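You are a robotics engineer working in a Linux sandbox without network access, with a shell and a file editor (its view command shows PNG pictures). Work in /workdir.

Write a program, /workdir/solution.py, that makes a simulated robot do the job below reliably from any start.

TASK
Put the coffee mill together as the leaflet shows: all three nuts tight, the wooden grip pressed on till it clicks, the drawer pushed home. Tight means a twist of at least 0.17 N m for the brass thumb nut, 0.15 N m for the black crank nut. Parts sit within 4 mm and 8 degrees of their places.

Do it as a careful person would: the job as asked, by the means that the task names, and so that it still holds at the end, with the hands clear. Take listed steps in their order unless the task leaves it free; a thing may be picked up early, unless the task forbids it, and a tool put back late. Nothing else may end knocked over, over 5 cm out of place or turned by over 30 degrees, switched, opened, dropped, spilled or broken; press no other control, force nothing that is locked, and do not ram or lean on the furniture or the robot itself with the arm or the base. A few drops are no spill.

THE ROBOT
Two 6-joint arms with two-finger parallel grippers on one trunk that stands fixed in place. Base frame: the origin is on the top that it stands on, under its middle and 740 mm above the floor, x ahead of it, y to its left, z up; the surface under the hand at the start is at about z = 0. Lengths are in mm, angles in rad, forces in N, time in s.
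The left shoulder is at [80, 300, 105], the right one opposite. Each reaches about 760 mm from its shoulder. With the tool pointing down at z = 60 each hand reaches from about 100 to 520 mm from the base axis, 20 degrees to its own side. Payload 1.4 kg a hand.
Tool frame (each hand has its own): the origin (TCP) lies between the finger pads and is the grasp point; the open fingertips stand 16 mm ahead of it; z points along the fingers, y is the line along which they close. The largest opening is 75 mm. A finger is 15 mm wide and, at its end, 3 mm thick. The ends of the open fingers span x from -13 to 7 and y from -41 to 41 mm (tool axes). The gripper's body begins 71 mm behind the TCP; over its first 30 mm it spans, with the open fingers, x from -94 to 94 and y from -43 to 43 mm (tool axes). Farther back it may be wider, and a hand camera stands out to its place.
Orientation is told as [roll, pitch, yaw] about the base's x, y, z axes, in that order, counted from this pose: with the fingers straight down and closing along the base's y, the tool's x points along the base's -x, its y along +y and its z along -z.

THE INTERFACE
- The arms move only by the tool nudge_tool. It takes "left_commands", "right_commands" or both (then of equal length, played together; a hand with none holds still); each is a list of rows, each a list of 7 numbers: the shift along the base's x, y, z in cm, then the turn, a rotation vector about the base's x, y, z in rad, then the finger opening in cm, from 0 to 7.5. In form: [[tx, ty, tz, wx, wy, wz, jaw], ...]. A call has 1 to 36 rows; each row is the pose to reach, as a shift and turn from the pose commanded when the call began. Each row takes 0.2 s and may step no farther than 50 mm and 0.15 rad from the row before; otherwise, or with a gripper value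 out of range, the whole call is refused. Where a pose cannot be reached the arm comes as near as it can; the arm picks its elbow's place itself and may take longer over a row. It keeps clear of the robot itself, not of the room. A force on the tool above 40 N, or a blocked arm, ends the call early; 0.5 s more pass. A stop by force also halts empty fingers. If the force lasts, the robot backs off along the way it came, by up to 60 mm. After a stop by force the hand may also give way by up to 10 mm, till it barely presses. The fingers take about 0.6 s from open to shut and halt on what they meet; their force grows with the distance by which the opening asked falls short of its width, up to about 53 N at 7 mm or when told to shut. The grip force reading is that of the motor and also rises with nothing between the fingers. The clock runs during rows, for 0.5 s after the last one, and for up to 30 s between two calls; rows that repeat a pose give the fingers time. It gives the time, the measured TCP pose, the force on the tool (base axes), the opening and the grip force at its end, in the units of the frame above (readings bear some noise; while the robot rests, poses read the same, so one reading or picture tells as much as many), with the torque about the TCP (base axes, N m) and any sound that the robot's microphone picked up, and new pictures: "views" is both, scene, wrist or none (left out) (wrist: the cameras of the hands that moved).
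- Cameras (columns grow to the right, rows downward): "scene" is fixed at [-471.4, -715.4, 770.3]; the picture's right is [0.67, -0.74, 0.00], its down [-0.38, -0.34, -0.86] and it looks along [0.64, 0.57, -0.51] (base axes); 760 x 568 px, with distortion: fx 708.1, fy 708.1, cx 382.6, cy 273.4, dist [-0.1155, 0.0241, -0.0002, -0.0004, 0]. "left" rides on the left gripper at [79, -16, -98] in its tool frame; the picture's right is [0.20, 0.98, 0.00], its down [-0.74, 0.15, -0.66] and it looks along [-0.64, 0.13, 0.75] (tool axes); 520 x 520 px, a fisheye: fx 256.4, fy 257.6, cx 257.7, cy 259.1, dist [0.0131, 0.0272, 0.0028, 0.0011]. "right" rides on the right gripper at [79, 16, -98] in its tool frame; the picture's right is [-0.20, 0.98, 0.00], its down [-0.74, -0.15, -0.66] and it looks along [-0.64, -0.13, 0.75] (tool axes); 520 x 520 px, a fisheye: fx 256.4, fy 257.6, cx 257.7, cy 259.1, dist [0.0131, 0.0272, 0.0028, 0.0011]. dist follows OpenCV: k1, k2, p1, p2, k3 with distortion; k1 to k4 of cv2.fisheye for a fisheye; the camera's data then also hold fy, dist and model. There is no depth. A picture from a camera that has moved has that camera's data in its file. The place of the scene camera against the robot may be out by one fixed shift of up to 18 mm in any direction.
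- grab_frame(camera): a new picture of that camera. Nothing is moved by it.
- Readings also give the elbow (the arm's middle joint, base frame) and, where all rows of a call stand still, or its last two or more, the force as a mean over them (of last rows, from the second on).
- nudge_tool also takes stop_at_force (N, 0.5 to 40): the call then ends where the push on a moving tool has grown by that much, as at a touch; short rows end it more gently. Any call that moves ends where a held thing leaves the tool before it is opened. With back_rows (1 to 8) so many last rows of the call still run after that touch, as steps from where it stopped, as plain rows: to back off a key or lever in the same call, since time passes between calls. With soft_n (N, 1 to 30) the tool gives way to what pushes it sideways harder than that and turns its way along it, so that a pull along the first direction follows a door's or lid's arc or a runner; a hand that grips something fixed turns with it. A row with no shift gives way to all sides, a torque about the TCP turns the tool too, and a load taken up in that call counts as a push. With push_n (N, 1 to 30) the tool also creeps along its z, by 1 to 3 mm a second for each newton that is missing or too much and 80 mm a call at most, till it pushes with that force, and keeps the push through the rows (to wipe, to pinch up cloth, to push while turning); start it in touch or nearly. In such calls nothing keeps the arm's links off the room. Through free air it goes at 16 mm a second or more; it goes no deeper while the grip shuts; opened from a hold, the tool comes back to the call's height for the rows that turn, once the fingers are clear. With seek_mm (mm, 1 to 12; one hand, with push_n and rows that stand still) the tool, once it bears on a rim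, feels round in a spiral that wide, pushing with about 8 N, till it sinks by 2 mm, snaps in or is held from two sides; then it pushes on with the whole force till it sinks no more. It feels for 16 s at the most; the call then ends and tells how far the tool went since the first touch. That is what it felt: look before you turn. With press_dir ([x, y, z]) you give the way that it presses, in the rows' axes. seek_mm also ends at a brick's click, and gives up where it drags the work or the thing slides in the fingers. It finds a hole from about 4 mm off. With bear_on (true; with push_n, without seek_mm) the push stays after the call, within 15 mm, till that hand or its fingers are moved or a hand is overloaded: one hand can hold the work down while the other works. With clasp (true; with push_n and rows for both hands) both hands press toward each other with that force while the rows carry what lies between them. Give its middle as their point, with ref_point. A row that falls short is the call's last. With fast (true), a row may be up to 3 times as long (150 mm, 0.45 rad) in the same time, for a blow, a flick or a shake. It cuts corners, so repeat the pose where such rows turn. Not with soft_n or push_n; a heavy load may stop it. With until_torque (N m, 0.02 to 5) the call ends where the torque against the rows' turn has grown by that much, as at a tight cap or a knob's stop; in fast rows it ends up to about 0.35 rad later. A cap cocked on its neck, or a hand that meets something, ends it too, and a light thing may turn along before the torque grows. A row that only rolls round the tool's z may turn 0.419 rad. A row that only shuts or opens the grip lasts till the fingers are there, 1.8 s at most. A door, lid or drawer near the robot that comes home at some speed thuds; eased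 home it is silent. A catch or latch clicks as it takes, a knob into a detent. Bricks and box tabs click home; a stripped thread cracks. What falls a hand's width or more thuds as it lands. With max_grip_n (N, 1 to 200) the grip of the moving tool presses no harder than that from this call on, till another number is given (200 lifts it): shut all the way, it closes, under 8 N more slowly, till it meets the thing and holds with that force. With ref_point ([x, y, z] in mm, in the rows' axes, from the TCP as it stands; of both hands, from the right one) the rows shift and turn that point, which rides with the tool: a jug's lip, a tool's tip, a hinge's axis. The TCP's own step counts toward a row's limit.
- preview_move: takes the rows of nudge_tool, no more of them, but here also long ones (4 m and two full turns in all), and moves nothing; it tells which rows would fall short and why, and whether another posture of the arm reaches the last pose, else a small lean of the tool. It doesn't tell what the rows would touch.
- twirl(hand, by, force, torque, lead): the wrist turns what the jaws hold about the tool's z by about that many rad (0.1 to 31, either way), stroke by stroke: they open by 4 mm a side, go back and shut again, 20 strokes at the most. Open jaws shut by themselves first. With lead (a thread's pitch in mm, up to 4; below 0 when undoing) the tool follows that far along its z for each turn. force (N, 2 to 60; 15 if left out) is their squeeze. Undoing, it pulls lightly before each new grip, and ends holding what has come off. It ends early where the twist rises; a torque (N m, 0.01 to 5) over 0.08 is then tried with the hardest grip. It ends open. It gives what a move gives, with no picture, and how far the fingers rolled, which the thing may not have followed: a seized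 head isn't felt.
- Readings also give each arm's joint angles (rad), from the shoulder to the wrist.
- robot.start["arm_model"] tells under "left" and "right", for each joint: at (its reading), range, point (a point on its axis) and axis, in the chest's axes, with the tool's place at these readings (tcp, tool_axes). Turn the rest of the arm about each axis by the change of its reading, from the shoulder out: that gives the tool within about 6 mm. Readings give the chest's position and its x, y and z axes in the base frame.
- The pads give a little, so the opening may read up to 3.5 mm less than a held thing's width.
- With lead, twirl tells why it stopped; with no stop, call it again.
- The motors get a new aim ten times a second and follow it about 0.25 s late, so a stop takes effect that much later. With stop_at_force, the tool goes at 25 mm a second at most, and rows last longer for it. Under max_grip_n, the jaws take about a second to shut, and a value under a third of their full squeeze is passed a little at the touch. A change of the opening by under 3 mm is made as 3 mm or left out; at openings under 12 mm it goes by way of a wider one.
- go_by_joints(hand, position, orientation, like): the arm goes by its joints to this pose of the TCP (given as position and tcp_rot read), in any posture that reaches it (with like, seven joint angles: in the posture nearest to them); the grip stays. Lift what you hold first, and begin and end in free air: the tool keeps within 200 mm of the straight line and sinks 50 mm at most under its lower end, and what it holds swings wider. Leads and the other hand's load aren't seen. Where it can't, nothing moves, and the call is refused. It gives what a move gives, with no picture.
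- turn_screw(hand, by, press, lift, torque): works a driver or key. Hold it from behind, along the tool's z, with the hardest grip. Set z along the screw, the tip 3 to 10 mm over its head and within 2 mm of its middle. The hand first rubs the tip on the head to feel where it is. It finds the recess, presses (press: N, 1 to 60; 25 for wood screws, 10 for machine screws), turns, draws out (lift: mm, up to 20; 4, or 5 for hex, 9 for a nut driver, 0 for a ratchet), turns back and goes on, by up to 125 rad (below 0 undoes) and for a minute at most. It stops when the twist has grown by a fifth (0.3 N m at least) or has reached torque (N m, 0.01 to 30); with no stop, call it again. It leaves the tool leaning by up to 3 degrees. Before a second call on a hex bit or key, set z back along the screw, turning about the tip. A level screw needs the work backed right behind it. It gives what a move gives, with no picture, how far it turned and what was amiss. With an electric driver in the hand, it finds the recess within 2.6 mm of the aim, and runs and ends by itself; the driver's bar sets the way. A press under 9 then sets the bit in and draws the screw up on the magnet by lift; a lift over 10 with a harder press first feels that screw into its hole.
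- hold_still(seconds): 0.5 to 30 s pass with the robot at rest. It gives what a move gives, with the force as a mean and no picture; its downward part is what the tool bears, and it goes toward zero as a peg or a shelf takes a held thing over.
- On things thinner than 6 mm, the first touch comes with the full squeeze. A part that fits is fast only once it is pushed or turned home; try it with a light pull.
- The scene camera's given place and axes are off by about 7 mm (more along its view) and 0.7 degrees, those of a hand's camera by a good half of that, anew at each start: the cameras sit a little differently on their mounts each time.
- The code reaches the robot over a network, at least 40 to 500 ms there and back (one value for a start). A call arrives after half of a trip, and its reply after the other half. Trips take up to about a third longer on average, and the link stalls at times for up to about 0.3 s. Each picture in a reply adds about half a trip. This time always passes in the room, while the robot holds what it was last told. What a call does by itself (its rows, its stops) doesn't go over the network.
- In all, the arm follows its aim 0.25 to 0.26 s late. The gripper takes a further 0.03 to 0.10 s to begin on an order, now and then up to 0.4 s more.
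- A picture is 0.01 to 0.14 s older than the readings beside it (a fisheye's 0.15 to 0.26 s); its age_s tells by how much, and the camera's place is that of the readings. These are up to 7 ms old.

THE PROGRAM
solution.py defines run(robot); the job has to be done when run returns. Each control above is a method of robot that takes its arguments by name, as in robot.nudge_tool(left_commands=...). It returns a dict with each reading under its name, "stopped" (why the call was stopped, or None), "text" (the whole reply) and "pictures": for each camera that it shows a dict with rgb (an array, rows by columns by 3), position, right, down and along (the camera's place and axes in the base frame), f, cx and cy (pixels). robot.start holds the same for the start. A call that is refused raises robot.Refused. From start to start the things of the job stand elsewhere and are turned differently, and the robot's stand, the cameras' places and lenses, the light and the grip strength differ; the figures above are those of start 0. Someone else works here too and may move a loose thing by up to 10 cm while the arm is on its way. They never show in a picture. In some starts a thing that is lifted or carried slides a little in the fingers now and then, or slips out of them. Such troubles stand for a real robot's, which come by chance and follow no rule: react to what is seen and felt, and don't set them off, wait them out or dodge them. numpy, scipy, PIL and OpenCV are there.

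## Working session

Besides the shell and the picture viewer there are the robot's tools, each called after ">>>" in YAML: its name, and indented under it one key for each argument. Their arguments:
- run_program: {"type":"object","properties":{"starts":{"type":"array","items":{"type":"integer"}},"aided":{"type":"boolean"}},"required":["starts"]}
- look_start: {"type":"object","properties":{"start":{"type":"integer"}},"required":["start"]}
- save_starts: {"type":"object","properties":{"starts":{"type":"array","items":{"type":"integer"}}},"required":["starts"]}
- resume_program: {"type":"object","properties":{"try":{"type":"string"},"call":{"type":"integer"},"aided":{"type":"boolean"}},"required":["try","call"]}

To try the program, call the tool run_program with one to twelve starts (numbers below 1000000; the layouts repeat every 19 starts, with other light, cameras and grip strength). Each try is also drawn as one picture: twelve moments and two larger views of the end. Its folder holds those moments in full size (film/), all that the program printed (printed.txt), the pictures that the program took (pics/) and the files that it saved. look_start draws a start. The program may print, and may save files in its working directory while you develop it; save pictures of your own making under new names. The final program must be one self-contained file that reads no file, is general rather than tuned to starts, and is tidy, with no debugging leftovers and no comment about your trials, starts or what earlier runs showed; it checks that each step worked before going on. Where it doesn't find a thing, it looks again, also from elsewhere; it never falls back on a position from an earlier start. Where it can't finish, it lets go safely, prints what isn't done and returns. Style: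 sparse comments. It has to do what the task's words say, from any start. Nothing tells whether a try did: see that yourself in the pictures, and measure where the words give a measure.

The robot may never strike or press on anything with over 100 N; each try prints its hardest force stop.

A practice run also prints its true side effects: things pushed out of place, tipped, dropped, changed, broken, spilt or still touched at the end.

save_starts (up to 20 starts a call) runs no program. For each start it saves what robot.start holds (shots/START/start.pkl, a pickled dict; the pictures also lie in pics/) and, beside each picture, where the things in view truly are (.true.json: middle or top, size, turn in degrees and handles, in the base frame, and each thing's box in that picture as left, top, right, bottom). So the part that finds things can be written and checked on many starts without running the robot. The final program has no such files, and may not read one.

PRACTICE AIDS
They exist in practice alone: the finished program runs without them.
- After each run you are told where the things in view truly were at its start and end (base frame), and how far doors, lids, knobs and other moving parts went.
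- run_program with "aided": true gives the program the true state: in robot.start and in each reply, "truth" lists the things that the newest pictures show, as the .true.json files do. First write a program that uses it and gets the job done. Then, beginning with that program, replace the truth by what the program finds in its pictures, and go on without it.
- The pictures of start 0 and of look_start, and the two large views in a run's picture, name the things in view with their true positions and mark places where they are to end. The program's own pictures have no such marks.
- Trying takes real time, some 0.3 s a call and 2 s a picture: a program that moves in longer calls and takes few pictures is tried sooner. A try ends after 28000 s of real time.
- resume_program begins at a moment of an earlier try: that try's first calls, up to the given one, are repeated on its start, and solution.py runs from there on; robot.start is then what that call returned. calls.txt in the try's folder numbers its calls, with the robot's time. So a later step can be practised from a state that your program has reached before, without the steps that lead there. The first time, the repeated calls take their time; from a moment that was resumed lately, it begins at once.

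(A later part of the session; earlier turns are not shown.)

View /tmp/a.png

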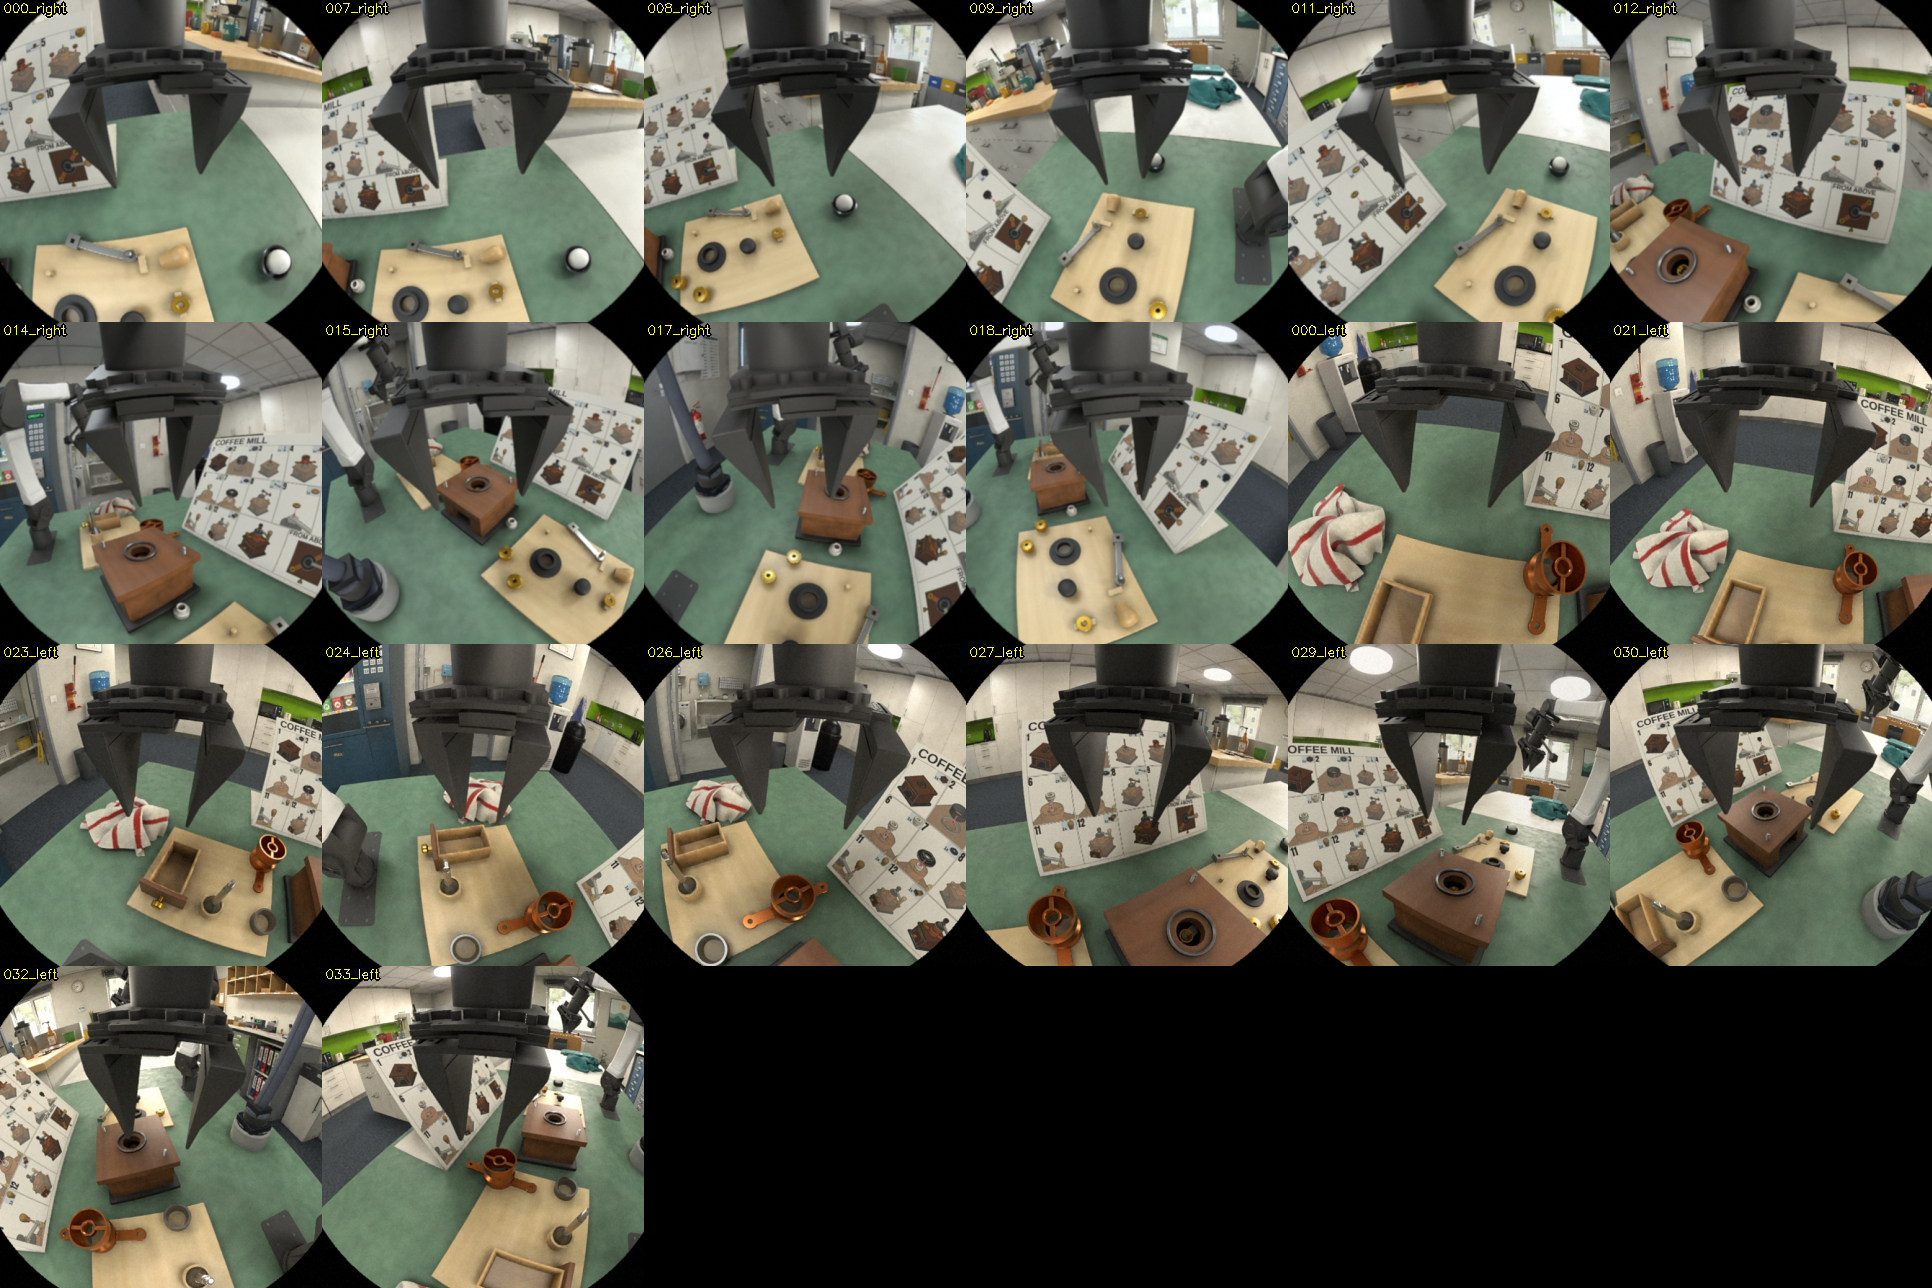

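>>> run_program:
  starts: [954,955,956,957,958,959,960,961]
  aided: true

```text
start 954: the program ran to its end; ended at 70 s after 25 calls; force stops 0; side effects: none; picture: runs/008_start954/film.png
truly, at the start (base frame, mm): coffee mill body middle [331.0, 137.0, 49.0], turned -88.0 degrees; ring burr middle [227.0, 265.0, 15.0], turned 41.0 degrees; burr spindle middle [280.0, 345.0, 64.0], turned -90.0 degrees; copper hopper middle [463.0, 236.0, 30.0], turned -93.0 degrees; spindle bush middle [385.0, -25.0, 17.0], turned -90.0 degrees; hopper cover middle [327.0, -60.0, 15.0], turned -90.0 degrees; mill crank middle [412.0, -114.0, 21.0], turned -84.0 degrees; brass washer middle [330.0, -195.0, 18.0], turned -90.0 degrees; grounds drawer middle [303.0, 422.0, 31.0], turned -90.0 degrees; brass thumb nut middle [231.0, -33.0, 18.0], turned 101.0 degrees; brass thumb nut middle [429.0, -14.0, 18.0], turned -133.0 degrees; black crank nut middle [263.0, -185.0, 20.0], turned 146.0 degrees; wooden crank grip middle [350.0, 17.0, 18.0], turned 59.0 degrees; table football ball middle [372.0, -334.0, 22.0], turned 76.0 degrees; small ball dish middle [372.0, -334.0, 10.0], turned -104.0 degrees; burr board middle [330.0, 350.0, 17.0], turned -90.0 degrees
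truly, at the end (base frame, mm): coffee mill body middle [331.0, 137.0, 49.0], turned -88.0 degrees; ring burr middle [227.0, 265.0, 15.0], turned 41.0 degrees; burr spindle middle [280.0, 345.0, 64.0], turned -90.0 degrees; copper hopper middle [463.0, 236.0, 30.0], turned -93.0 degrees; spindle bush middle [385.0, -25.0, 17.0], turned -90.0 degrees; hopper cover middle [327.0, -60.0, 15.0], turned -90.0 degrees; mill crank middle [412.0, -114.0, 21.0], turned -84.0 degrees; brass washer middle [330.0, -195.0, 18.0], turned -90.0 degrees; grounds drawer middle [303.0, 422.0, 31.0], turned -90.0 degrees; brass thumb nut middle [231.0, -33.0, 18.0], turned 101.0 degrees; brass thumb nut middle [429.0, -14.0, 18.0], turned -133.0 degrees; black crank nut middle [263.0, -185.0, 20.0], turned 146.0 degrees; wooden crank grip middle [350.0, 17.0, 18.0], turned 59.0 degrees; red-striped towel middle [396.0, 571.0, 20.0], its own corners [[491.0, 648.0, 2.0], [424.0, 563.0, 1.0], [333.0, 493.0, 1.0], [349.0, 680.0, 1.0]], 24% lying open; burr board middle [330.0, 350.0, 17.0], turned -90.0 degrees; table football ball middle [372.0, -334.0, 22.0], turned 76.0 degrees

start 955: the program ran to its end; ended at 71 s after 25 calls; force stops 0; side effects: none; picture: runs/008_start955/film.png
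truly, at the start (base frame, mm): coffee mill body middle [319.0, 115.0, 49.0], turned -23.0 degrees; ring burr middle [269.0, 248.0, 16.0], turned 17.0 degrees; burr spindle middle [280.0, 345.0, 64.0], turned -90.0 degrees; copper hopper middle [404.0, 398.0, 34.0], turned -157.0 degrees; spindle bush middle [233.0, -161.0, 17.0], turned 87.0 degrees; hopper cover middle [325.0, -64.0, 15.0], turned -92.0 degrees; mill crank middle [420.0, -105.0, 20.0], turned 36.0 degrees; brass washer middle [323.0, -199.0, 18.0], turned -92.0 degrees; grounds drawer middle [219.0, 433.0, 30.0], turned 75.0 degrees; brass thumb nut middle [262.0, -43.0, 18.0], turned 42.0 degrees; brass thumb nut middle [262.0, -87.0, 18.0], turned -92.0 degrees; black crank nut middle [247.0, -206.0, 20.0], turned 10.0 degrees; wooden crank grip middle [338.0, -145.0, 21.0], turned 78.0 degrees; table football ball middle [341.0, -307.0, 22.0], turned 64.0 degrees; small ball dish middle [341.0, -307.0, 10.0], turned -116.0 degrees; burr board middle [330.0, 350.0, 17.0], turned -90.0 degrees
truly, at the end (base frame, mm): coffee mill body middle [319.0, 115.0, 49.0], turned -23.0 degrees; ring burr middle [269.0, 248.0, 16.0], turned 17.0 degrees; burr spindle middle [280.0, 345.0, 64.0], turned -90.0 degrees; copper hopper middle [404.0, 398.0, 34.0], turned -157.0 degrees; spindle bush middle [233.0, -161.0, 17.0], turned 87.0 degrees; hopper cover middle [325.0, -64.0, 15.0], turned -92.0 degrees; mill crank middle [420.0, -105.0, 20.0], turned 36.0 degrees; brass washer middle [323.0, -199.0, 18.0], turned -92.0 degrees; grounds drawer middle [219.0, 433.0, 30.0], turned 75.0 degrees; brass thumb nut middle [262.0, -43.0, 18.0], turned 42.0 degrees; brass thumb nut middle [262.0, -87.0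, 18.0], turned -92.0 degrees; black crank nut middle [247.0, -206.0, 20.0], turned 10.0 degrees; wooden crank grip middle [338.0, -145.0, 21.0], turned 78.0 degrees; red-striped towel middle [396.0, 571.0, 20.0], its own corners [[491.0, 648.0, 2.0], [424.0, 563.0, 1.0], [333.0, 493.0, 1.0], [349.0, 680.0, 1.0]], 24% lying open; burr board middle [330.0, 350.0, 17.0], turned -90.0 degrees; small ball dish middle [341.0, -307.0, 10.0], turned -116.0 degrees

start 956: the program ran to its end; ended at 78 s after 25 calls; force stops 0; side effects: none; picture: runs/008_start956/film.png
truly, at the start (base frame, mm): coffee mill body middle [280.0, 89.0, 49.0], turned -94.0 degrees; ring burr middle [240.0, 224.0, 16.0], turned -89.0 degrees; burr spindle middle [239.0, 294.0, 64.0], turned -89.0 degrees; copper hopper middle [351.0, 266.0, 34.0], turned -89.0 degrees; spindle bush middle [218.0, -49.0, 17.0], turned -16.0 degrees; hopper cover middle [277.0, -110.0, 15.0], turned -90.0 degrees; mill crank middle [364.0, -213.0, 21.0], turned -66.0 degrees; brass washer middle [280.0, -245.0, 18.0], turned -90.0 degrees; grounds drawer middle [261.0, 371.0, 31.0], turned -89.0 degrees; brass thumb nut middle [215.0, -135.0, 18.0], turned -90.0 degrees; black crank nut middle [427.0, -133.0, 12.0], turned -28.0 degrees; table football ball middle [313.0, -361.0, 22.0], turned 76.0 degrees; small ball dish middle [313.0, -361.0, 10.0], turned -104.0 degrees; burr board middle [289.0, 300.0, 17.0], turned -89.0 degrees; crank board middle [280.0, -160.0, 10.0], turned -90.0 degrees; red-striped towel middle [346.0, 521.0, 20.0], its own corners [[441.0, 598.0, 2.0], [374.0, 513.0, 1.0], [283.0, 443.0, 1.0], [299.0, 630.0, 1.0]], 24% lying open
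truly, at the end (base frame, mm): coffee mill body middle [280.0, 89.0, 49.0], turned -94.0 degrees; ring burr middle [240.0, 224.0, 16.0], turned -89.0 degrees; burr spindle middle [239.0, 294.0, 64.0], turned -89.0 degrees; copper hopper middle [351.0, 266.0, 34.0], turned -89.0 degrees; spindle bush middle [218.0, -49.0, 17.0], turned -16.0 degrees; hopper cover middle [277.0, -110.0, 15.0], turned -90.0 degrees; mill crank middle [364.0, -213.0, 21.0], turned -66.0 degrees; brass washer middle [280.0, -245.0, 18.0], turned -90.0 degrees; grounds drawer middle [261.0, 371.0, 31.0], turned -89.0 degrees; brass thumb nut middle [215.0, -135.0, 18.0], turned -90.0 degrees; black crank nut middle [427.0, -133.0, 12.0], turned -28.0 degrees; wooden crank grip middle [126.0, -227.0, 13.0], turned 34.0 degrees; red-striped towel middle [346.0, 521.0, 20.0], its own corners [[441.0, 598.0, 2.0], [374.0, 513.0, 1.0], [283.0, 443.0, 1.0], [299.0, 630.0, 1.0]], 24% lying open; table football ball middle [313.0, -361.0, 22.0], turned 76.0 degrees; small ball dish middle [313.0, -361.0, 10.0], turned -104.0 degrees; burr board middle [289.0, 300.0, 17.0], turned -89.0 degrees

start 957: the program ran to its end; ended at 69 s after 25 calls; force stops 0; side effects: none; picture: runs/008_start957/film.png
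truly, at the start (base frame, mm): coffee mill body middle [310.0, 170.0, 49.0], turned -90.0 degrees; ring burr middle [295.0, 276.0, 15.0], turned 8.0 degrees; burr spindle middle [280.0, 395.0, 64.0], turned -90.0 degrees; copper hopper middle [426.0, 363.0, 34.0], turned -86.0 degrees; spindle bush middle [295.0, 85.0, 12.0], turned 180.0 degrees; hopper cover middle [327.0, -10.0, 15.0], turned -90.0 degrees; mill crank middle [390.0, -77.0, 23.0], turned -90.0 degrees; brass washer middle [330.0, -145.0, 18.0], turned -90.0 degrees; grounds drawer middle [304.0, 472.0, 31.0], turned -90.0 degrees; brass thumb nut middle [256.0, -96.0, 18.0], turned -160.0 degrees; brass thumb nut middle [268.0, 6.0, 18.0], turned -83.0 degrees; black crank nut middle [243.0, 69.0, 12.0], turned -166.0 degrees; wooden crank grip middle [265.0, -150.0, 26.0], turned -90.0 degrees; table football ball middle [487.0, -219.0, 22.0], turned 125.0 degrees; small ball dish middle [487.0, -219.0, 10.0], turned -55.0 degrees; burr board middle [330.0, 400.0, 17.0], turned -90.0 degrees
truly, at the end (base frame, mm): coffee mill body middle [310.0, 170.0, 49.0], turned -90.0 degrees; ring burr middle [295.0, 276.0, 15.0], turned 8.0 degrees; burr spindle middle [280.0, 395.0, 64.0], turned -90.0 degrees; copper hopper middle [426.0, 363.0, 34.0], turned -86.0 degrees; spindle bush middle [295.0, 85.0, 12.0], turned 180.0 degrees; hopper cover middle [327.0, -10.0, 15.0], turned -90.0 degrees; mill crank middle [390.0, -77.0, 23.0], turned -90.0 degrees; brass washer middle [330.0, -145.0, 18.0], turned -90.0 degrees; grounds drawer middle [304.0, 472.0, 31.0], turned -90.0 degrees; brass thumb nut middle [256.0, -96.0, 18.0], turned -160.0 degrees; brass thumb nut middle [268.0, 6.0,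 18.0], turned -83.0 degrees; black crank nut middle [243.0, 69.0, 12.0], turned -166.0 degrees; wooden crank grip middle [265.0, -150.0, 26.0], turned -90.0 degrees; burr board middle [330.0, 400.0, 17.0], turned -90.0 degrees; red-striped towel middle [396.0, 621.0, 20.0], its own corners [[491.0, 698.0, 2.0], [424.0, 613.0, 1.0], [333.0, 543.0, 1.0], [349.0, 730.0, 1.0]], 24% lying open; teal t-shirt middle [157.0, -810.0, 32.0], its own corners (two of the hem, then the upper outer ends) [[-6.0, -788.0, 10.0], [54.0, -775.0, 58.0], [122.0, -748.0, 64.0], [56.0, -736.0, 29.0]], the middle of its top edge [142.0, -720.0, 60.0], 18% lying open

start 958: the program ran to its end; ended at 64 s after 25 calls; force stops 0; side effects: none; picture: runs/008_start958/film.png
truly, at the start (base frame, mm): coffee mill body middle [273.0, 129.0, 49.0], turned -88.0 degrees; ring burr middle [292.0, 288.0, 16.0], turned -172.0 degrees; burr spindle middle [280.0, 345.0, 64.0], turned -90.0 degrees; copper hopper middle [435.0, 216.0, 32.0], turned -63.0 degrees; spindle bush middle [396.0, -10.0, 17.0], turned -30.0 degrees; hopper cover middle [336.0, -113.0, 15.0], turned 2.0 degrees; mill crank middle [390.0, -127.0, 23.0], turned -90.0 degrees; brass washer middle [330.0, -195.0, 18.0], turned -90.0 degrees; grounds drawer middle [303.0, 422.0, 31.0], turned -90.0 degrees; brass thumb nut middle [444.0, -138.0, 12.0], turned 89.0 degrees; brass thumb nut middle [244.0, -70.0, 18.0], turned 87.0 degrees; black crank nut middle [324.0, -4.0, 20.0], turned 178.0 degrees; wooden crank grip middle [269.0, -166.0, 21.0], turned 27.0 degrees; table football ball middle [323.0, -302.0, 22.0], turned 119.0 degrees; small ball dish middle [323.0, -302.0, 10.0], turned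 -61.0 degrees; burr board middle [330.0, 350.0, 17.0], turned -90.0 degrees
truly, at the end (base frame, mm): coffee mill body middle [273.0, 129.0, 49.0], turned -88.0 degrees; ring burr middle [292.0, 288.0, 16.0], turned -172.0 degrees; burr spindle middle [280.0, 345.0, 64.0], turned -90.0 degrees; copper hopper middle [435.0, 216.0, 32.0], turned -63.0 degrees; spindle bush middle [396.0, -10.0, 17.0], turned -30.0 degrees; hopper cover middle [336.0, -113.0, 15.0], turned 2.0 degrees; mill crank middle [390.0, -127.0, 23.0], turned -90.0 degrees; brass washer middle [330.0, -195.0, 18.0], turned -90.0 degrees; grounds drawer middle [303.0, 422.0, 31.0], turned -90.0 degrees; brass thumb nut middle [444.0, -138.0, 12.0], turned 89.0 degrees; brass thumb nut middle [244.0, -70.0, 18.0], turned 87.0 degrees; black crank nut middle [324.0, -4.0, 20.0], turned 178.0 degrees; wooden crank grip middle [269.0, -166.0, 21.0], turned 27.0 degrees; red-striped towel middle [396.0, 571.0, 20.0], its own corners [[491.0, 648.0, 2.0], [424.0, 563.0, 1.0], [333.0, 493.0, 1.0], [349.0, 680.0, 1.0]], 24% lying open; burr board middle [330.0, 350.0, 17.0], turned -90.0 degrees; table football ball middle [323.0, -302.0, 22.0], turned 119.0 degrees

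start 959: the program ran to its end; ended at 67 s after 25 calls; force stops 0; side effects: none; picture: runs/008_start959/film.png
truly, at the start (base frame, mm): coffee mill body middle [209.0, 121.0, 49.0], turned -92.0 degrees; ring burr middle [148.0, 247.0, 16.0], turned 61.0 degrees; burr spindle middle [180.0, 345.0, 64.0], turned -90.0 degrees; copper hopper middle [280.0, 256.0, 34.0], turned 169.0 degrees; spindle bush middle [290.0, 18.0, 9.0], turned 140.0 degrees; hopper cover middle [212.0, -14.0, 15.0], turned -110.0 degrees; mill crank middle [317.0, -176.0, 19.0], turned -150.0 degrees; brass washer middle [230.0, -195.0, 18.0], turned -90.0 degrees; grounds drawer middle [204.0, 422.0, 31.0], turned -90.0 degrees; brass thumb nut middle [129.0, 19.0, 10.0], turned -44.0 degrees; brass thumb nut middle [165.0, -85.0, 18.0], turned -90.0 degrees; black crank nut middle [328.0, -35.0, 20.0], turned 171.0 degrees; wooden crank grip middle [166.0, -129.0, 21.0], turned 4.0 degrees; table football ball middle [269.0, -328.0, 22.0], turned 65.0 degrees; small ball dish middle [269.0, -328.0, 10.0], turned -115.0 degrees; burr board middle [230.0, 350.0, 17.0], turned -90.0 degrees
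truly, at the end (base frame, mm): coffee mill body middle [209.0, 121.0, 49.0], turned -92.0 degrees; ring burr middle [148.0, 247.0, 16.0], turned 61.0 degrees; burr spindle middle [180.0, 345.0, 64.0], turned -90.0 degrees; copper hopper middle [280.0, 256.0, 34.0], turned 169.0 degrees; spindle bush middle [290.0, 18.0, 9.0], turned 140.0 degrees; hopper cover middle [212.0, -14.0, 15.0], turned -110.0 degrees; mill crank middle [317.0, -176.0, 19.0], turned -150.0 degrees; brass washer middle [230.0, -195.0, 18.0], turned -90.0 degrees; grounds drawer middle [204.0, 422.0, 31.0], turned -90.0 degrees; brass thumb nut middle [129.0, 19.0, 10.0], turned -44.0 degrees; brass thumb nut middle [165.0, -85.0, 18.0], turned -90.0 degrees; black crank nut middle [328.0, -35.0, 20.0], turned 171.0 degrees; wooden crank grip middle [166.0, -129.0, 21.0], turned 4.0 degrees; red-striped towel middle [296.0, 571.0, 20.0], its own corners [[391.0, 648.0, 2.0], [324.0, 563.0, 1.0], [233.0, 493.0, 1.0], [249.0, 680.0, 1.0]], 24% lying open; table football ball middle [269.0, -328.0, 22.0], turned 65.0 degrees; burr board middle [230.0, 350.0, 17.0], turned -90.0 degrees

start 960: the program ran to its end; ended at 65 s after 25 calls; force stops 0; side effects: none; picture: runs/008_start960/film.png
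truly, at the start (base frame, mm): coffee mill body middle [310.0, -30.0, 49.0], turned -90.0 degrees; ring burr middle [254.0, 120.0, 16.0], turned -102.0 degrees; burr spindle middle [280.0, 195.0, 64.0], turned -90.0 degrees; copper hopper middle [450.0, 82.0, 31.0], turned -72.0 degrees; spindle bush middle [301.0, -283.0, 17.0], turned -30.0 degrees; hopper cover middle [327.0, -210.0, 15.0], turned -90.0 degrees; mill crank middle [390.0, -277.0, 23.0], turned -90.0 degrees; brass washer middle [330.0, -345.0, 18.0], turned -90.0 degrees; grounds drawer middle [260.0, 276.0, 31.0], turned -93.0 degrees; brass thumb nut middle [411.0, -131.0, 10.0], turned -64.0 degrees; brass thumb nut middle [289.0, -148.0, 18.0], turned -11.0 degrees; black crank nut middle [247.0, -296.0, 20.0], turned -143.0 degrees; wooden crank grip middle [265.0, -350.0, 26.0], turned -90.0 degrees; crank board middle [330.0, -260.0, 10.0], turned -90.0 degrees; red-striped towel middle [396.0, 421.0, 20.0], its own corners [[491.0, 498.0, 2.0], [424.0, 413.0, 1.0], [333.0, 343.0, 1.0], [349.0, 530.0, 1.0]], 24% lying open; burr board middle [330.0, 200.0, 17.0], turned -90.0 degrees
truly, at the end (base frame, mm): coffee mill body middle [310.0, -30.0, 49.0], turned -90.0 degrees; ring burr middle [254.0, 120.0, 16.0], turned -102.0 degrees; burr spindle middle [280.0, 195.0, 64.0], turned -90.0 degrees; copper hopper middle [450.0, 82.0, 31.0], turned -72.0 degrees; spindle bush middle [301.0, -283.0, 17.0], turned -30.0 degrees; hopper cover middle [327.0, -210.0, 15.0], turned -90.0 degrees; mill crank middle [390.0, -277.0, 23.0], turned -90.0 degrees; brass washer middle [330.0, -345.0, 18.0], turned -90.0 degrees; grounds drawer middle [260.0, 276.0, 31.0], turned -93.0 degrees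; brass thumb nut middle [411.0, -131.0, 10.0], turned -64.0 degrees; brass thumb nut middle [289.0, -148.0, 18.0], turned -11.0 degrees; black crank nut middle [247.0, -296.0, 20.0], turned -143.0 degrees; wooden crank grip middle [265.0, -350.0, 26.0], turned -90.0 degrees; red-striped towel middle [396.0, 421.0, 20.0], its own corners [[491.0, 498.0, 2.0], [424.0, 413.0, 1.0], [333.0, 343.0, 1.0], [349.0, 530.0, 1.0]], 24% lying open; table football ball middle [454.0, -440.0, 22.0], turned 88.0 degrees; small ball dish middle [454.0, -440.0, 10.0], turned -92.0 degrees

start 961: the program ran to its end; ended at 64 s after 25 calls; force stops 0; side effects: none; picture: runs/008_start961/film.png
truly, at the start (base frame, mm): coffee mill body middle [301.0, 63.0, 49.0], turned -176.0 degrees; ring burr middle [269.0, 184.0, 16.0], turned -27.0 degrees; burr spindle middle [230.0, 295.0, 64.0], turned -90.0 degrees; copper hopper middle [435.0, 304.0, 26.0], turned -118.0 degrees; spindle bush middle [323.0, -96.0, 17.0], turned 2.0 degrees; hopper cover middle [205.0, -70.0, 15.0], turned 37.0 degrees; mill crank middle [346.0, -177.0, 23.0], turned -90.0 degrees; brass washer middle [286.0, -245.0, 18.0], turned -90.0 degrees; grounds drawer middle [254.0, 372.0, 31.0], turned -90.0 degrees; brass thumb nut middle [282.0, -49.0, 18.0], turned 131.0 degrees; brass thumb nut middle [305.0, -174.0, 18.0], turned 33.0 degrees; black crank nut middle [384.0, -189.0, 20.0], turned 85.0 degrees; wooden crank grip middle [241.0, -255.0, 21.0], turned -92.0 degrees; table football ball middle [347.0, -358.0, 22.0], turned 117.0 degrees; small ball dish middle [347.0, -358.0, 10.0], turned -63.0 degrees; burr board middle [280.0, 300.0, 17.0], turned -90.0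 degrees
truly, at the end (base frame, mm): coffee mill body middle [301.0, 63.0, 49.0], turned -176.0 degrees; ring burr middle [269.0, 184.0, 16.0], turned -27.0 degrees; burr spindle middle [230.0, 295.0, 64.0], turned -90.0 degrees; copper hopper middle [435.0, 304.0, 26.0], turned -118.0 degrees; hopper cover middle [205.0, -70.0, 15.0], turned 37.0 degrees; mill crank middle [346.0, -177.0, 23.0], turned -90.0 degrees; brass washer middle [286.0, -245.0, 18.0], turned -90.0 degrees; grounds drawer middle [254.0, 372.0, 31.0], turned -90.0 degrees; brass thumb nut middle [305.0, -174.0, 18.0], turned 33.0 degrees; wooden crank grip middle [241.0, -255.0, 21.0], turned -92.0 degrees; red-striped towel middle [346.0, 521.0, 20.0], its own corners [[441.0, 598.0, 2.0], [374.0, 513.0, 1.0], [283.0, 443.0, 1.0], [299.0, 630.0, 1.0]], 24% lying open; table football ball middle [347.0, -358.0, 22.0], turned 117.0 degrees; small ball dish middle [347.0, -358.0, 10.0], turned -63.0 degrees; burr board middle [280.0, 300.0, 17.0], turned -90.0 degrees; crank board middle [286.0, -160.0, 10.0], turned -90.0 degrees
```

>>> run_program:
  starts: [962,963,964,965,966,967,968]
  aided: true

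```text
start 962: the program ran to its end; ended at 68 s after 25 calls; force stops 0; side effects: none; picture: runs/009_start962/film.png
truly, at the start (base frame, mm): coffee mill body middle [273.0, 174.0, 49.0], turned -96.0 degrees; ring burr middle [263.0, 319.0, 16.0], turned 77.0 degrees; burr spindle middle [230.0, 395.0, 64.0], turned -90.0 degrees; copper hopper middle [402.0, 308.0, 31.0], turned -87.0 degrees; spindle bush middle [207.0, 39.0, 17.0], turned 81.0 degrees; hopper cover middle [277.0, -10.0, 15.0], turned -90.0 degrees; mill crank middle [391.0, -78.0, 18.0], turned -17.0 degrees; brass washer middle [280.0, -145.0, 18.0], turned -90.0 degrees; grounds drawer middle [253.0, 472.0, 31.0], turned -90.0 degrees; brass thumb nut middle [259.0, -107.0, 18.0], turned -169.0 degrees; brass thumb nut middle [354.0, -17.0, 18.0], turned 91.0 degrees; black crank nut middle [215.0, -95.0, 20.0], turned -90.0 degrees; wooden crank grip middle [215.0, -150.0, 26.0], turned -90.0 degrees; table football ball middle [361.0, -262.0, 22.0], turned 104.0 degrees; small ball dish middle [361.0, -262.0, 10.0], turned -76.0 degrees; burr board middle [280.0, 400.0, 17.0], turned -90.0 degrees
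truly, at the end (base frame, mm): coffee mill body middle [273.0, 174.0, 49.0], turned -96.0 degrees; ring burr middle [263.0, 319.0, 16.0], turned 77.0 degrees; burr spindle middle [230.0, 395.0, 64.0], turned -90.0 degrees; copper hopper middle [402.0, 308.0, 31.0], turned -87.0 degrees; spindle bush middle [207.0, 39.0, 17.0], turned 81.0 degrees; hopper cover middle [277.0, -10.0, 15.0], turned -90.0 degrees; mill crank middle [391.0, -78.0, 18.0], turned -17.0 degrees; brass washer middle [280.0, -145.0, 18.0], turned -90.0 degrees; grounds drawer middle [253.0, 472.0, 31.0], turned -90.0 degrees; brass thumb nut middle [259.0, -107.0, 18.0], turned -169.0 degrees; brass thumb nut middle [354.0, -17.0, 18.0], turned 91.0 degrees; black crank nut middle [215.0, -95.0, 20.0], turned -90.0 degrees; wooden crank grip middle [215.0, -150.0, 26.0], turned -90.0 degrees; burr board middle [280.0, 400.0, 17.0], turned -90.0 degrees; red-striped towel middle [346.0, 621.0, 20.0], its own corners [[441.0, 698.0, 2.0], [374.0, 613.0, 1.0], [283.0, 543.0, 1.0], [299.0, 730.0, 1.0]], 24% lying open; table football ball middle [361.0, -262.0, 22.0], turned 104.0 degrees

start 963: the program ran to its end; ended at 72 s after 25 calls; force stops 0; side effects: none; picture: runs/009_start963/film.png
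truly, at the start (base frame, mm): coffee mill body middle [320.0, 124.0, 49.0], turned -89.0 degrees; ring burr middle [246.0, 270.0, 16.0], turned -14.0 degrees; burr spindle middle [280.0, 345.0, 64.0], turned -90.0 degrees; copper hopper middle [467.0, 243.0, 26.0], turned 92.0 degrees; spindle bush middle [315.0, -11.0, 17.0], turned 92.0 degrees; hopper cover middle [247.0, -9.0, 15.0], turned -71.0 degrees; mill crank middle [391.0, -69.0, 21.0], turned -138.0 degrees; brass washer middle [332.0, -194.0, 18.0], turned -89.0 degrees; grounds drawer middle [303.0, 422.0, 31.0], turned -90.0 degrees; brass thumb nut middle [426.0, -206.0, 18.0], turned 154.0 degrees; brass thumb nut middle [339.0, -152.0, 18.0], turned 75.0 degrees; black crank nut middle [211.0, -81.0, 14.0], turned -20.0 degrees; wooden crank grip middle [250.0, -203.0, 21.0], turned -26.0 degrees; table football ball middle [326.0, -319.0, 22.0], turned 72.0 degrees; small ball dish middle [326.0, -319.0, 10.0], turned -108.0 degrees; burr board middle [330.0, 350.0, 17.0], turned -90.0 degrees
truly, at the end (base frame, mm): coffee mill body middle [320.0, 124.0, 49.0], turned -89.0 degrees; ring burr middle [246.0, 270.0, 16.0], turned -14.0 degrees; burr spindle middle [280.0, 345.0, 64.0], turned -90.0 degrees; copper hopper middle [467.0, 243.0, 26.0], turned 92.0 degrees; spindle bush middle [315.0, -11.0, 17.0], turned 92.0 degrees; hopper cover middle [247.0, -9.0, 15.0], turned -71.0 degrees; mill crank middle [391.0, -69.0, 21.0], turned -138.0 degrees; brass washer middle [332.0, -194.0, 18.0], turned -89.0 degrees; grounds drawer middle [303.0, 422.0, 31.0], turned -90.0 degrees; brass thumb nut middle [426.0, -206.0, 18.0], turned 154.0 degrees; brass thumb nut middle [339.0, -152.0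, 18.0], turned 75.0 degrees; black crank nut middle [211.0, -81.0, 14.0], turned -20.0 degrees; wooden crank grip middle [250.0, -203.0, 21.0], turned -26.0 degrees; red-striped towel middle [396.0, 571.0, 20.0], its own corners [[491.0, 648.0, 2.0], [424.0, 563.0, 1.0], [333.0, 493.0, 1.0], [349.0, 680.0, 1.0]], 24% lying open; table football ball middle [326.0, -319.0, 22.0], turned 72.0 degrees; burr board middle [330.0, 350.0, 17.0], turned -90.0 degrees

start 964: the program ran to its end; ended at 65 s after 25 calls; force stops 0; side effects: none; picture: runs/009_start964/film.png
truly, at the start (base frame, mm): coffee mill body middle [259.0, 75.0, 49.0], turned -84.0 degrees; burr spindle middle [234.0, 295.0, 64.0], turned -89.0 degrees; copper hopper middle [401.0, 228.0, 31.0], turned -88.0 degrees; spindle bush middle [375.0, -66.0, 17.0], turned -177.0 degrees; hopper cover middle [277.0, -110.0, 15.0], turned -90.0 degrees; mill crank middle [340.0, -177.0, 23.0], turned -90.0 degrees; brass washer middle [280.0, -245.0, 18.0], turned -90.0 degrees; grounds drawer middle [256.0, 373.0, 31.0], turned -89.0 degrees; brass thumb nut middle [218.0, -95.0, 18.0], turned 28.0 degrees; brass thumb nut middle [424.0, -175.0, 10.0], turned 26.0 degrees; black crank nut middle [130.0, -197.0, 12.0], turned 100.0 degrees; wooden crank grip middle [143.0, -283.0, 13.0], turned 137.0 degrees; table football ball middle [392.0, -347.0, 22.0], turned 60.0 degrees; small ball dish middle [392.0, -347.0, 10.0], turned -120.0 degrees; burr board middle [284.0, 301.0, 17.0], turned -89.0 degrees; crank board middle [280.0, -160.0, 10.0], turned -90.0 degrees
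truly, at the end (base frame, mm): coffee mill body middle [259.0, 75.0, 49.0], turned -84.0 degrees; ring burr middle [187.0, 241.0, 16.0], turned -86.0 degrees; burr spindle middle [234.0, 295.0, 64.0], turned -89.0 degrees; copper hopper middle [401.0, 228.0, 31.0], turned -88.0 degrees; spindle bush middle [375.0, -66.0, 17.0], turned -177.0 degrees; hopper cover middle [277.0, -110.0, 15.0], turned -90.0 degrees; mill crank middle [340.0, -177.0, 23.0], turned -90.0 degrees; brass washer middle [280.0, -245.0, 18.0], turned -90.0 degrees; grounds drawer middle [256.0, 373.0, 31.0], turned -89.0 degrees; brass thumb nut middle [218.0, -95.0, 18.0], turned 28.0 degrees; brass thumb nut middle [424.0, -175.0, 10.0], turned 26.0 degrees; black crank nut middle [130.0, -197.0, 12.0], turned 100.0 degrees; wooden crank grip middle [143.0, -283.0, 13.0], turned 137.0 degrees; red-striped towel middle [346.0, 521.0, 20.0], its own corners [[441.0, 598.0, 2.0], [374.0, 513.0, 1.0], [283.0, 443.0, 1.0], [299.0, 630.0, 1.0]], 24% lying open; table football ball middle [392.0, -347.0, 22.0], turned 60.0 degrees; burr board middle [284.0, 301.0, 17.0], turned -89.0 degrees

start 965: the program ran to its end; ended at 72 s after 25 calls; force stops 0; side effects: none; picture: runs/009_start965/film.png
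truly, at the start (base frame, mm): coffee mill body middle [350.0, 15.0, 49.0], turned 82.0 degrees; ring burr middle [289.0, 190.0, 16.0], turned 101.0 degrees; burr spindle middle [280.0, 245.0, 64.0], turned -90.0 degrees; copper hopper middle [469.0, 188.0, 26.0], turned 87.0 degrees; spindle bush middle [438.0, -147.0, 11.0], turned 83.0 degrees; hopper cover middle [325.0, -212.0, 15.0], turned -179.0 degrees; mill crank middle [390.0, -227.0, 23.0], turned -90.0 degrees; brass washer middle [330.0, -295.0, 18.0], turned -90.0 degrees; grounds drawer middle [278.0, 322.0, 31.0], turned -91.0 degrees; brass thumb nut middle [285.0, -129.0, 18.0], turned 8.0 degrees; brass thumb nut middle [331.0, -123.0, 18.0], turned -37.0 degrees; black crank nut middle [183.0, -175.0, 12.0], turned 61.0 degrees; wooden crank grip middle [265.0, -300.0, 26.0], turned -90.0 degrees; burr board middle [330.0, 250.0, 17.0], turned -90.0 degrees; crank board middle [330.0, -210.0, 10.0], turned -90.0 degrees; table football ball middle [465.0, -407.0, 22.0], turned 100.0 degrees
truly, at the end (base frame, mm): coffee mill body middle [350.0, 15.0, 49.0], turned 82.0 degrees; ring burr middle [289.0, 190.0, 16.0], turned 101.0 degrees; burr spindle middle [280.0, 245.0, 64.0], turned -90.0 degrees; copper hopper middle [469.0, 188.0, 26.0], turned 87.0 degrees; hopper cover middle [325.0, -212.0, 15.0], turned -179.0 degrees; mill crank middle [390.0, -227.0, 23.0], turned -90.0 degrees; brass washer middle [330.0, -295.0, 18.0], turned -90.0 degrees; grounds drawer middle [278.0, 322.0, 31.0], turned -91.0 degrees; black crank nut middle [183.0, -175.0, 12.0], turned 61.0 degrees; wooden crank grip middle [265.0, -300.0, 26.0], turned -90.0 degrees; red-striped towel middle [396.0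, 471.0, 20.0], its own corners [[491.0, 548.0, 2.0], [424.0, 463.0, 1.0], [333.0, 393.0, 1.0], [349.0, 580.0, 1.0]], 24% lying open; table football ball middle [465.0, -407.0, 22.0], turned 100.0 degrees; small ball dish middle [465.0, -407.0, 10.0], turned -80.0 degrees; burr board middle [330.0, 250.0, 17.0], turned -90.0 degrees; crank board middle [330.0, -210.0, 10.0], turned -90.0 degrees

start 966: the program ran to its end; ended at 71 s after 25 calls; force stops 0; side effects: none; picture: runs/009_start966/film.png
truly, at the start (base frame, mm): coffee mill body middle [260.0, 120.0, 49.0], turned -90.0 degrees; ring burr middle [204.0, 277.0, 16.0], turned 94.0 degrees; burr spindle middle [235.0, 350.0, 64.0], turned -91.0 degrees; copper hopper middle [359.0, 280.0, 34.0], turned -135.0 degrees; spindle bush middle [361.0, -16.0, 17.0], turned -171.0 degrees; hopper cover middle [277.0, -60.0, 15.0], turned -90.0 degrees; mill crank middle [325.0, -171.0, 23.0], turned -83.0 degrees; brass washer middle [280.0, -195.0, 18.0], turned -90.0 degrees; grounds drawer middle [260.0, 427.0, 31.0], turned -91.0 degrees; brass thumb nut middle [163.0, -53.0, 12.0], turned 87.0 degrees; brass thumb nut middle [257.0, 6.0, 18.0], turned 151.0 degrees; black crank nut middle [275.0, -151.0, 20.0], turned -27.0 degrees; wooden crank grip middle [146.0, 66.0, 13.0], turned -47.0 degrees; table football ball middle [347.0, -291.0, 22.0], turned 89.0 degrees; small ball dish middle [347.0, -291.0, 10.0], turned -91.0 degrees; burr board middle [285.0, 354.0, 17.0], turned -91.0 degrees
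truly, at the end (base frame, mm): coffee mill body middle [260.0, 120.0, 49.0], turned -90.0 degrees; ring burr middle [204.0, 277.0, 16.0], turned 94.0 degrees; burr spindle middle [235.0, 350.0, 64.0], turned -91.0 degrees; copper hopper middle [359.0, 280.0, 34.0], turned -135.0 degrees; spindle bush middle [361.0, -16.0, 17.0], turned -171.0 degrees; hopper cover middle [277.0, -60.0, 15.0], turned -90.0 degrees; mill crank middle [325.0, -171.0, 23.0], turned -83.0 degrees; brass washer middle [280.0, -195.0, 18.0], turned -90.0 degrees; grounds drawer middle [260.0, 427.0, 31.0], turned -91.0 degrees; brass thumb nut middle [163.0, -53.0, 12.0], turned 87.0 degrees; black crank nut middle [275.0, -151.0, 20.0], turned -27.0 degrees; wooden crank grip middle [146.0, 66.0, 13.0], turned -47.0 degrees; red-striped towel middle [346.0, 571.0, 20.0], its own corners [[441.0, 648.0, 2.0], [374.0, 563.0, 1.0], [283.0, 493.0, 1.0], [299.0, 680.0, 1.0]], 24% lying open; burr board middle [285.0, 354.0, 17.0], turned -91.0 degrees; table football ball middle [347.0, -291.0, 22.0], turned 89.0 degrees; small ball dish middle [347.0, -291.0, 10.0], turned -91.0 degrees

start 967: the program ran to its end; ended at 65 s after 25 calls; force stops 0; side effects: none; picture: runs/009_start967/film.png
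truly, at the start (base frame, mm): coffee mill body middle [230.0, 70.0, 49.0], turned 131.0 degrees; ring burr middle [210.0, 238.0, 16.0], turned -98.0 degrees; burr spindle middle [246.0, 299.0, 64.0], turned -91.0 degrees; copper hopper middle [357.0, 266.0, 34.0], turned -91.0 degrees; spindle bush middle [364.0, -88.0, 17.0], turned 178.0 degrees; hopper cover middle [277.0, -110.0, 15.0], turned -90.0 degrees; mill crank middle [340.0, -177.0, 23.0], turned -90.0 degrees; brass washer middle [280.0, -245.0, 18.0], turned -90.0 degrees; grounds drawer middle [271.0, 375.0, 31.0], turned -91.0 degrees; brass thumb nut middle [220.0, -102.0, 18.0], turned 83.0 degrees; brass thumb nut middle [379.0, -172.0, 18.0], turned -155.0 degrees; black crank nut middle [215.0, -195.0, 20.0], turned -90.0 degrees; wooden crank grip middle [156.0, -269.0, 13.0], turned -156.0 degrees; burr board middle [296.0, 303.0, 17.0], turned -91.0 degrees; table football ball middle [275.0, -352.0, 22.0], turned 115.0 degrees; small ball dish middle [275.0, -352.0, 10.0], turned -65.0 degrees
truly, at the end (base frame, mm): coffee mill body middle [230.0, 70.0, 49.0], turned 131.0 degrees; ring burr middle [210.0, 238.0, 16.0], turned -98.0 degrees; burr spindle middle [246.0, 299.0, 64.0], turned -91.0 degrees; copper hopper middle [357.0, 266.0, 34.0], turned -91.0 degrees; spindle bush middle [364.0, -88.0, 17.0], turned 178.0 degrees; hopper cover middle [277.0, -110.0, 15.0], turned -90.0 degrees; mill crank middle [340.0, -177.0, 23.0], turned -90.0 degrees; brass washer middle [280.0, -245.0, 18.0], turned -90.0 degrees; grounds drawer middle [271.0, 375.0, 31.0], turned -91.0 degrees; brass thumb nut middle [220.0, -102.0, 18.0], turned 83.0 degrees; brass thumb nut middle [379.0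, -172.0, 18.0], turned -155.0 degrees; black crank nut middle [215.0, -195.0, 20.0], turned -90.0 degrees; wooden crank grip middle [156.0, -269.0, 13.0], turned -156.0 degrees; red-striped towel middle [346.0, 521.0, 20.0], its own corners [[441.0, 598.0, 2.0], [374.0, 513.0, 1.0], [283.0, 443.0, 1.0], [299.0, 630.0, 1.0]], 24% lying open; table football ball middle [275.0, -352.0, 22.0], turned 115.0 degrees; small ball dish middle [275.0, -352.0, 10.0], turned -65.0 degrees

start 968: the program ran to its end; ended at 71 s after 25 calls; force stops 0; side effects: none; picture: runs/009_start968/film.png
truly, at the start (base frame, mm): coffee mill body middle [280.0, 136.0, 49.0], turned 10.0 degrees; ring burr middle [309.0, 265.0, 16.0], turned 5.0 degrees; burr spindle middle [280.0, 345.0, 64.0], turned -90.0 degrees; copper hopper middle [392.0, 315.0, 34.0], turned -90.0 degrees; spindle bush middle [294.0, -178.0, 17.0], turned 172.0 degrees; hopper cover middle [420.0, -20.0, 15.0], turned -44.0 degrees; mill crank middle [370.0, -102.0, 21.0], turned 15.0 degrees; brass washer middle [332.0, -200.0, 18.0], turned -90.0 degrees; grounds drawer middle [304.0, 422.0, 31.0], turned -90.0 degrees; brass thumb nut middle [339.0, -152.0, 18.0], turned 83.0 degrees; brass thumb nut middle [233.0, -60.0, 18.0], turned 1.0 degrees; black crank nut middle [323.0, 24.0, 12.0], turned -89.0 degrees; wooden crank grip middle [247.0, -195.0, 21.0], turned 1.0 degrees; table football ball middle [375.0, -326.0, 22.0], turned 115.0 degrees; small ball dish middle [375.0, -326.0, 10.0], turned -65.0 degrees; burr board middle [330.0, 350.0, 17.0], turned -90.0 degrees
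truly, at the end (base frame, mm): coffee mill body middle [280.0, 136.0, 49.0], turned 10.0 degrees; ring burr middle [309.0, 265.0, 16.0], turned 5.0 degrees; burr spindle middle [280.0, 345.0, 64.0], turned -90.0 degrees; copper hopper middle [392.0, 315.0, 34.0], turned -90.0 degrees; spindle bush middle [294.0, -178.0, 17.0], turned 172.0 degrees; hopper cover middle [420.0, -20.0, 15.0], turned -44.0 degrees; mill crank middle [370.0, -102.0, 21.0], turned 15.0 degrees; brass washer middle [332.0, -200.0, 18.0], turned -90.0 degrees; grounds drawer middle [304.0, 422.0, 31.0], turned -90.0 degrees; brass thumb nut middle [339.0, -152.0, 18.0], turned 83.0 degrees; brass thumb nut middle [233.0, -60.0, 18.0], turned 1.0 degrees; black crank nut middle [323.0, 24.0, 12.0], turned -89.0 degrees; wooden crank grip middle [247.0, -195.0, 21.0], turned 1.0 degrees; red-striped towel middle [396.0, 571.0, 20.0], its own corners [[491.0, 648.0, 2.0], [424.0, 563.0, 1.0], [333.0, 493.0, 1.0], [349.0, 680.0, 1.0]], 24% lying open; burr board middle [330.0, 350.0, 17.0], turned -90.0 degrees; table football ball middle [375.0, -326.0, 22.0], turned 115.0 degrees
```

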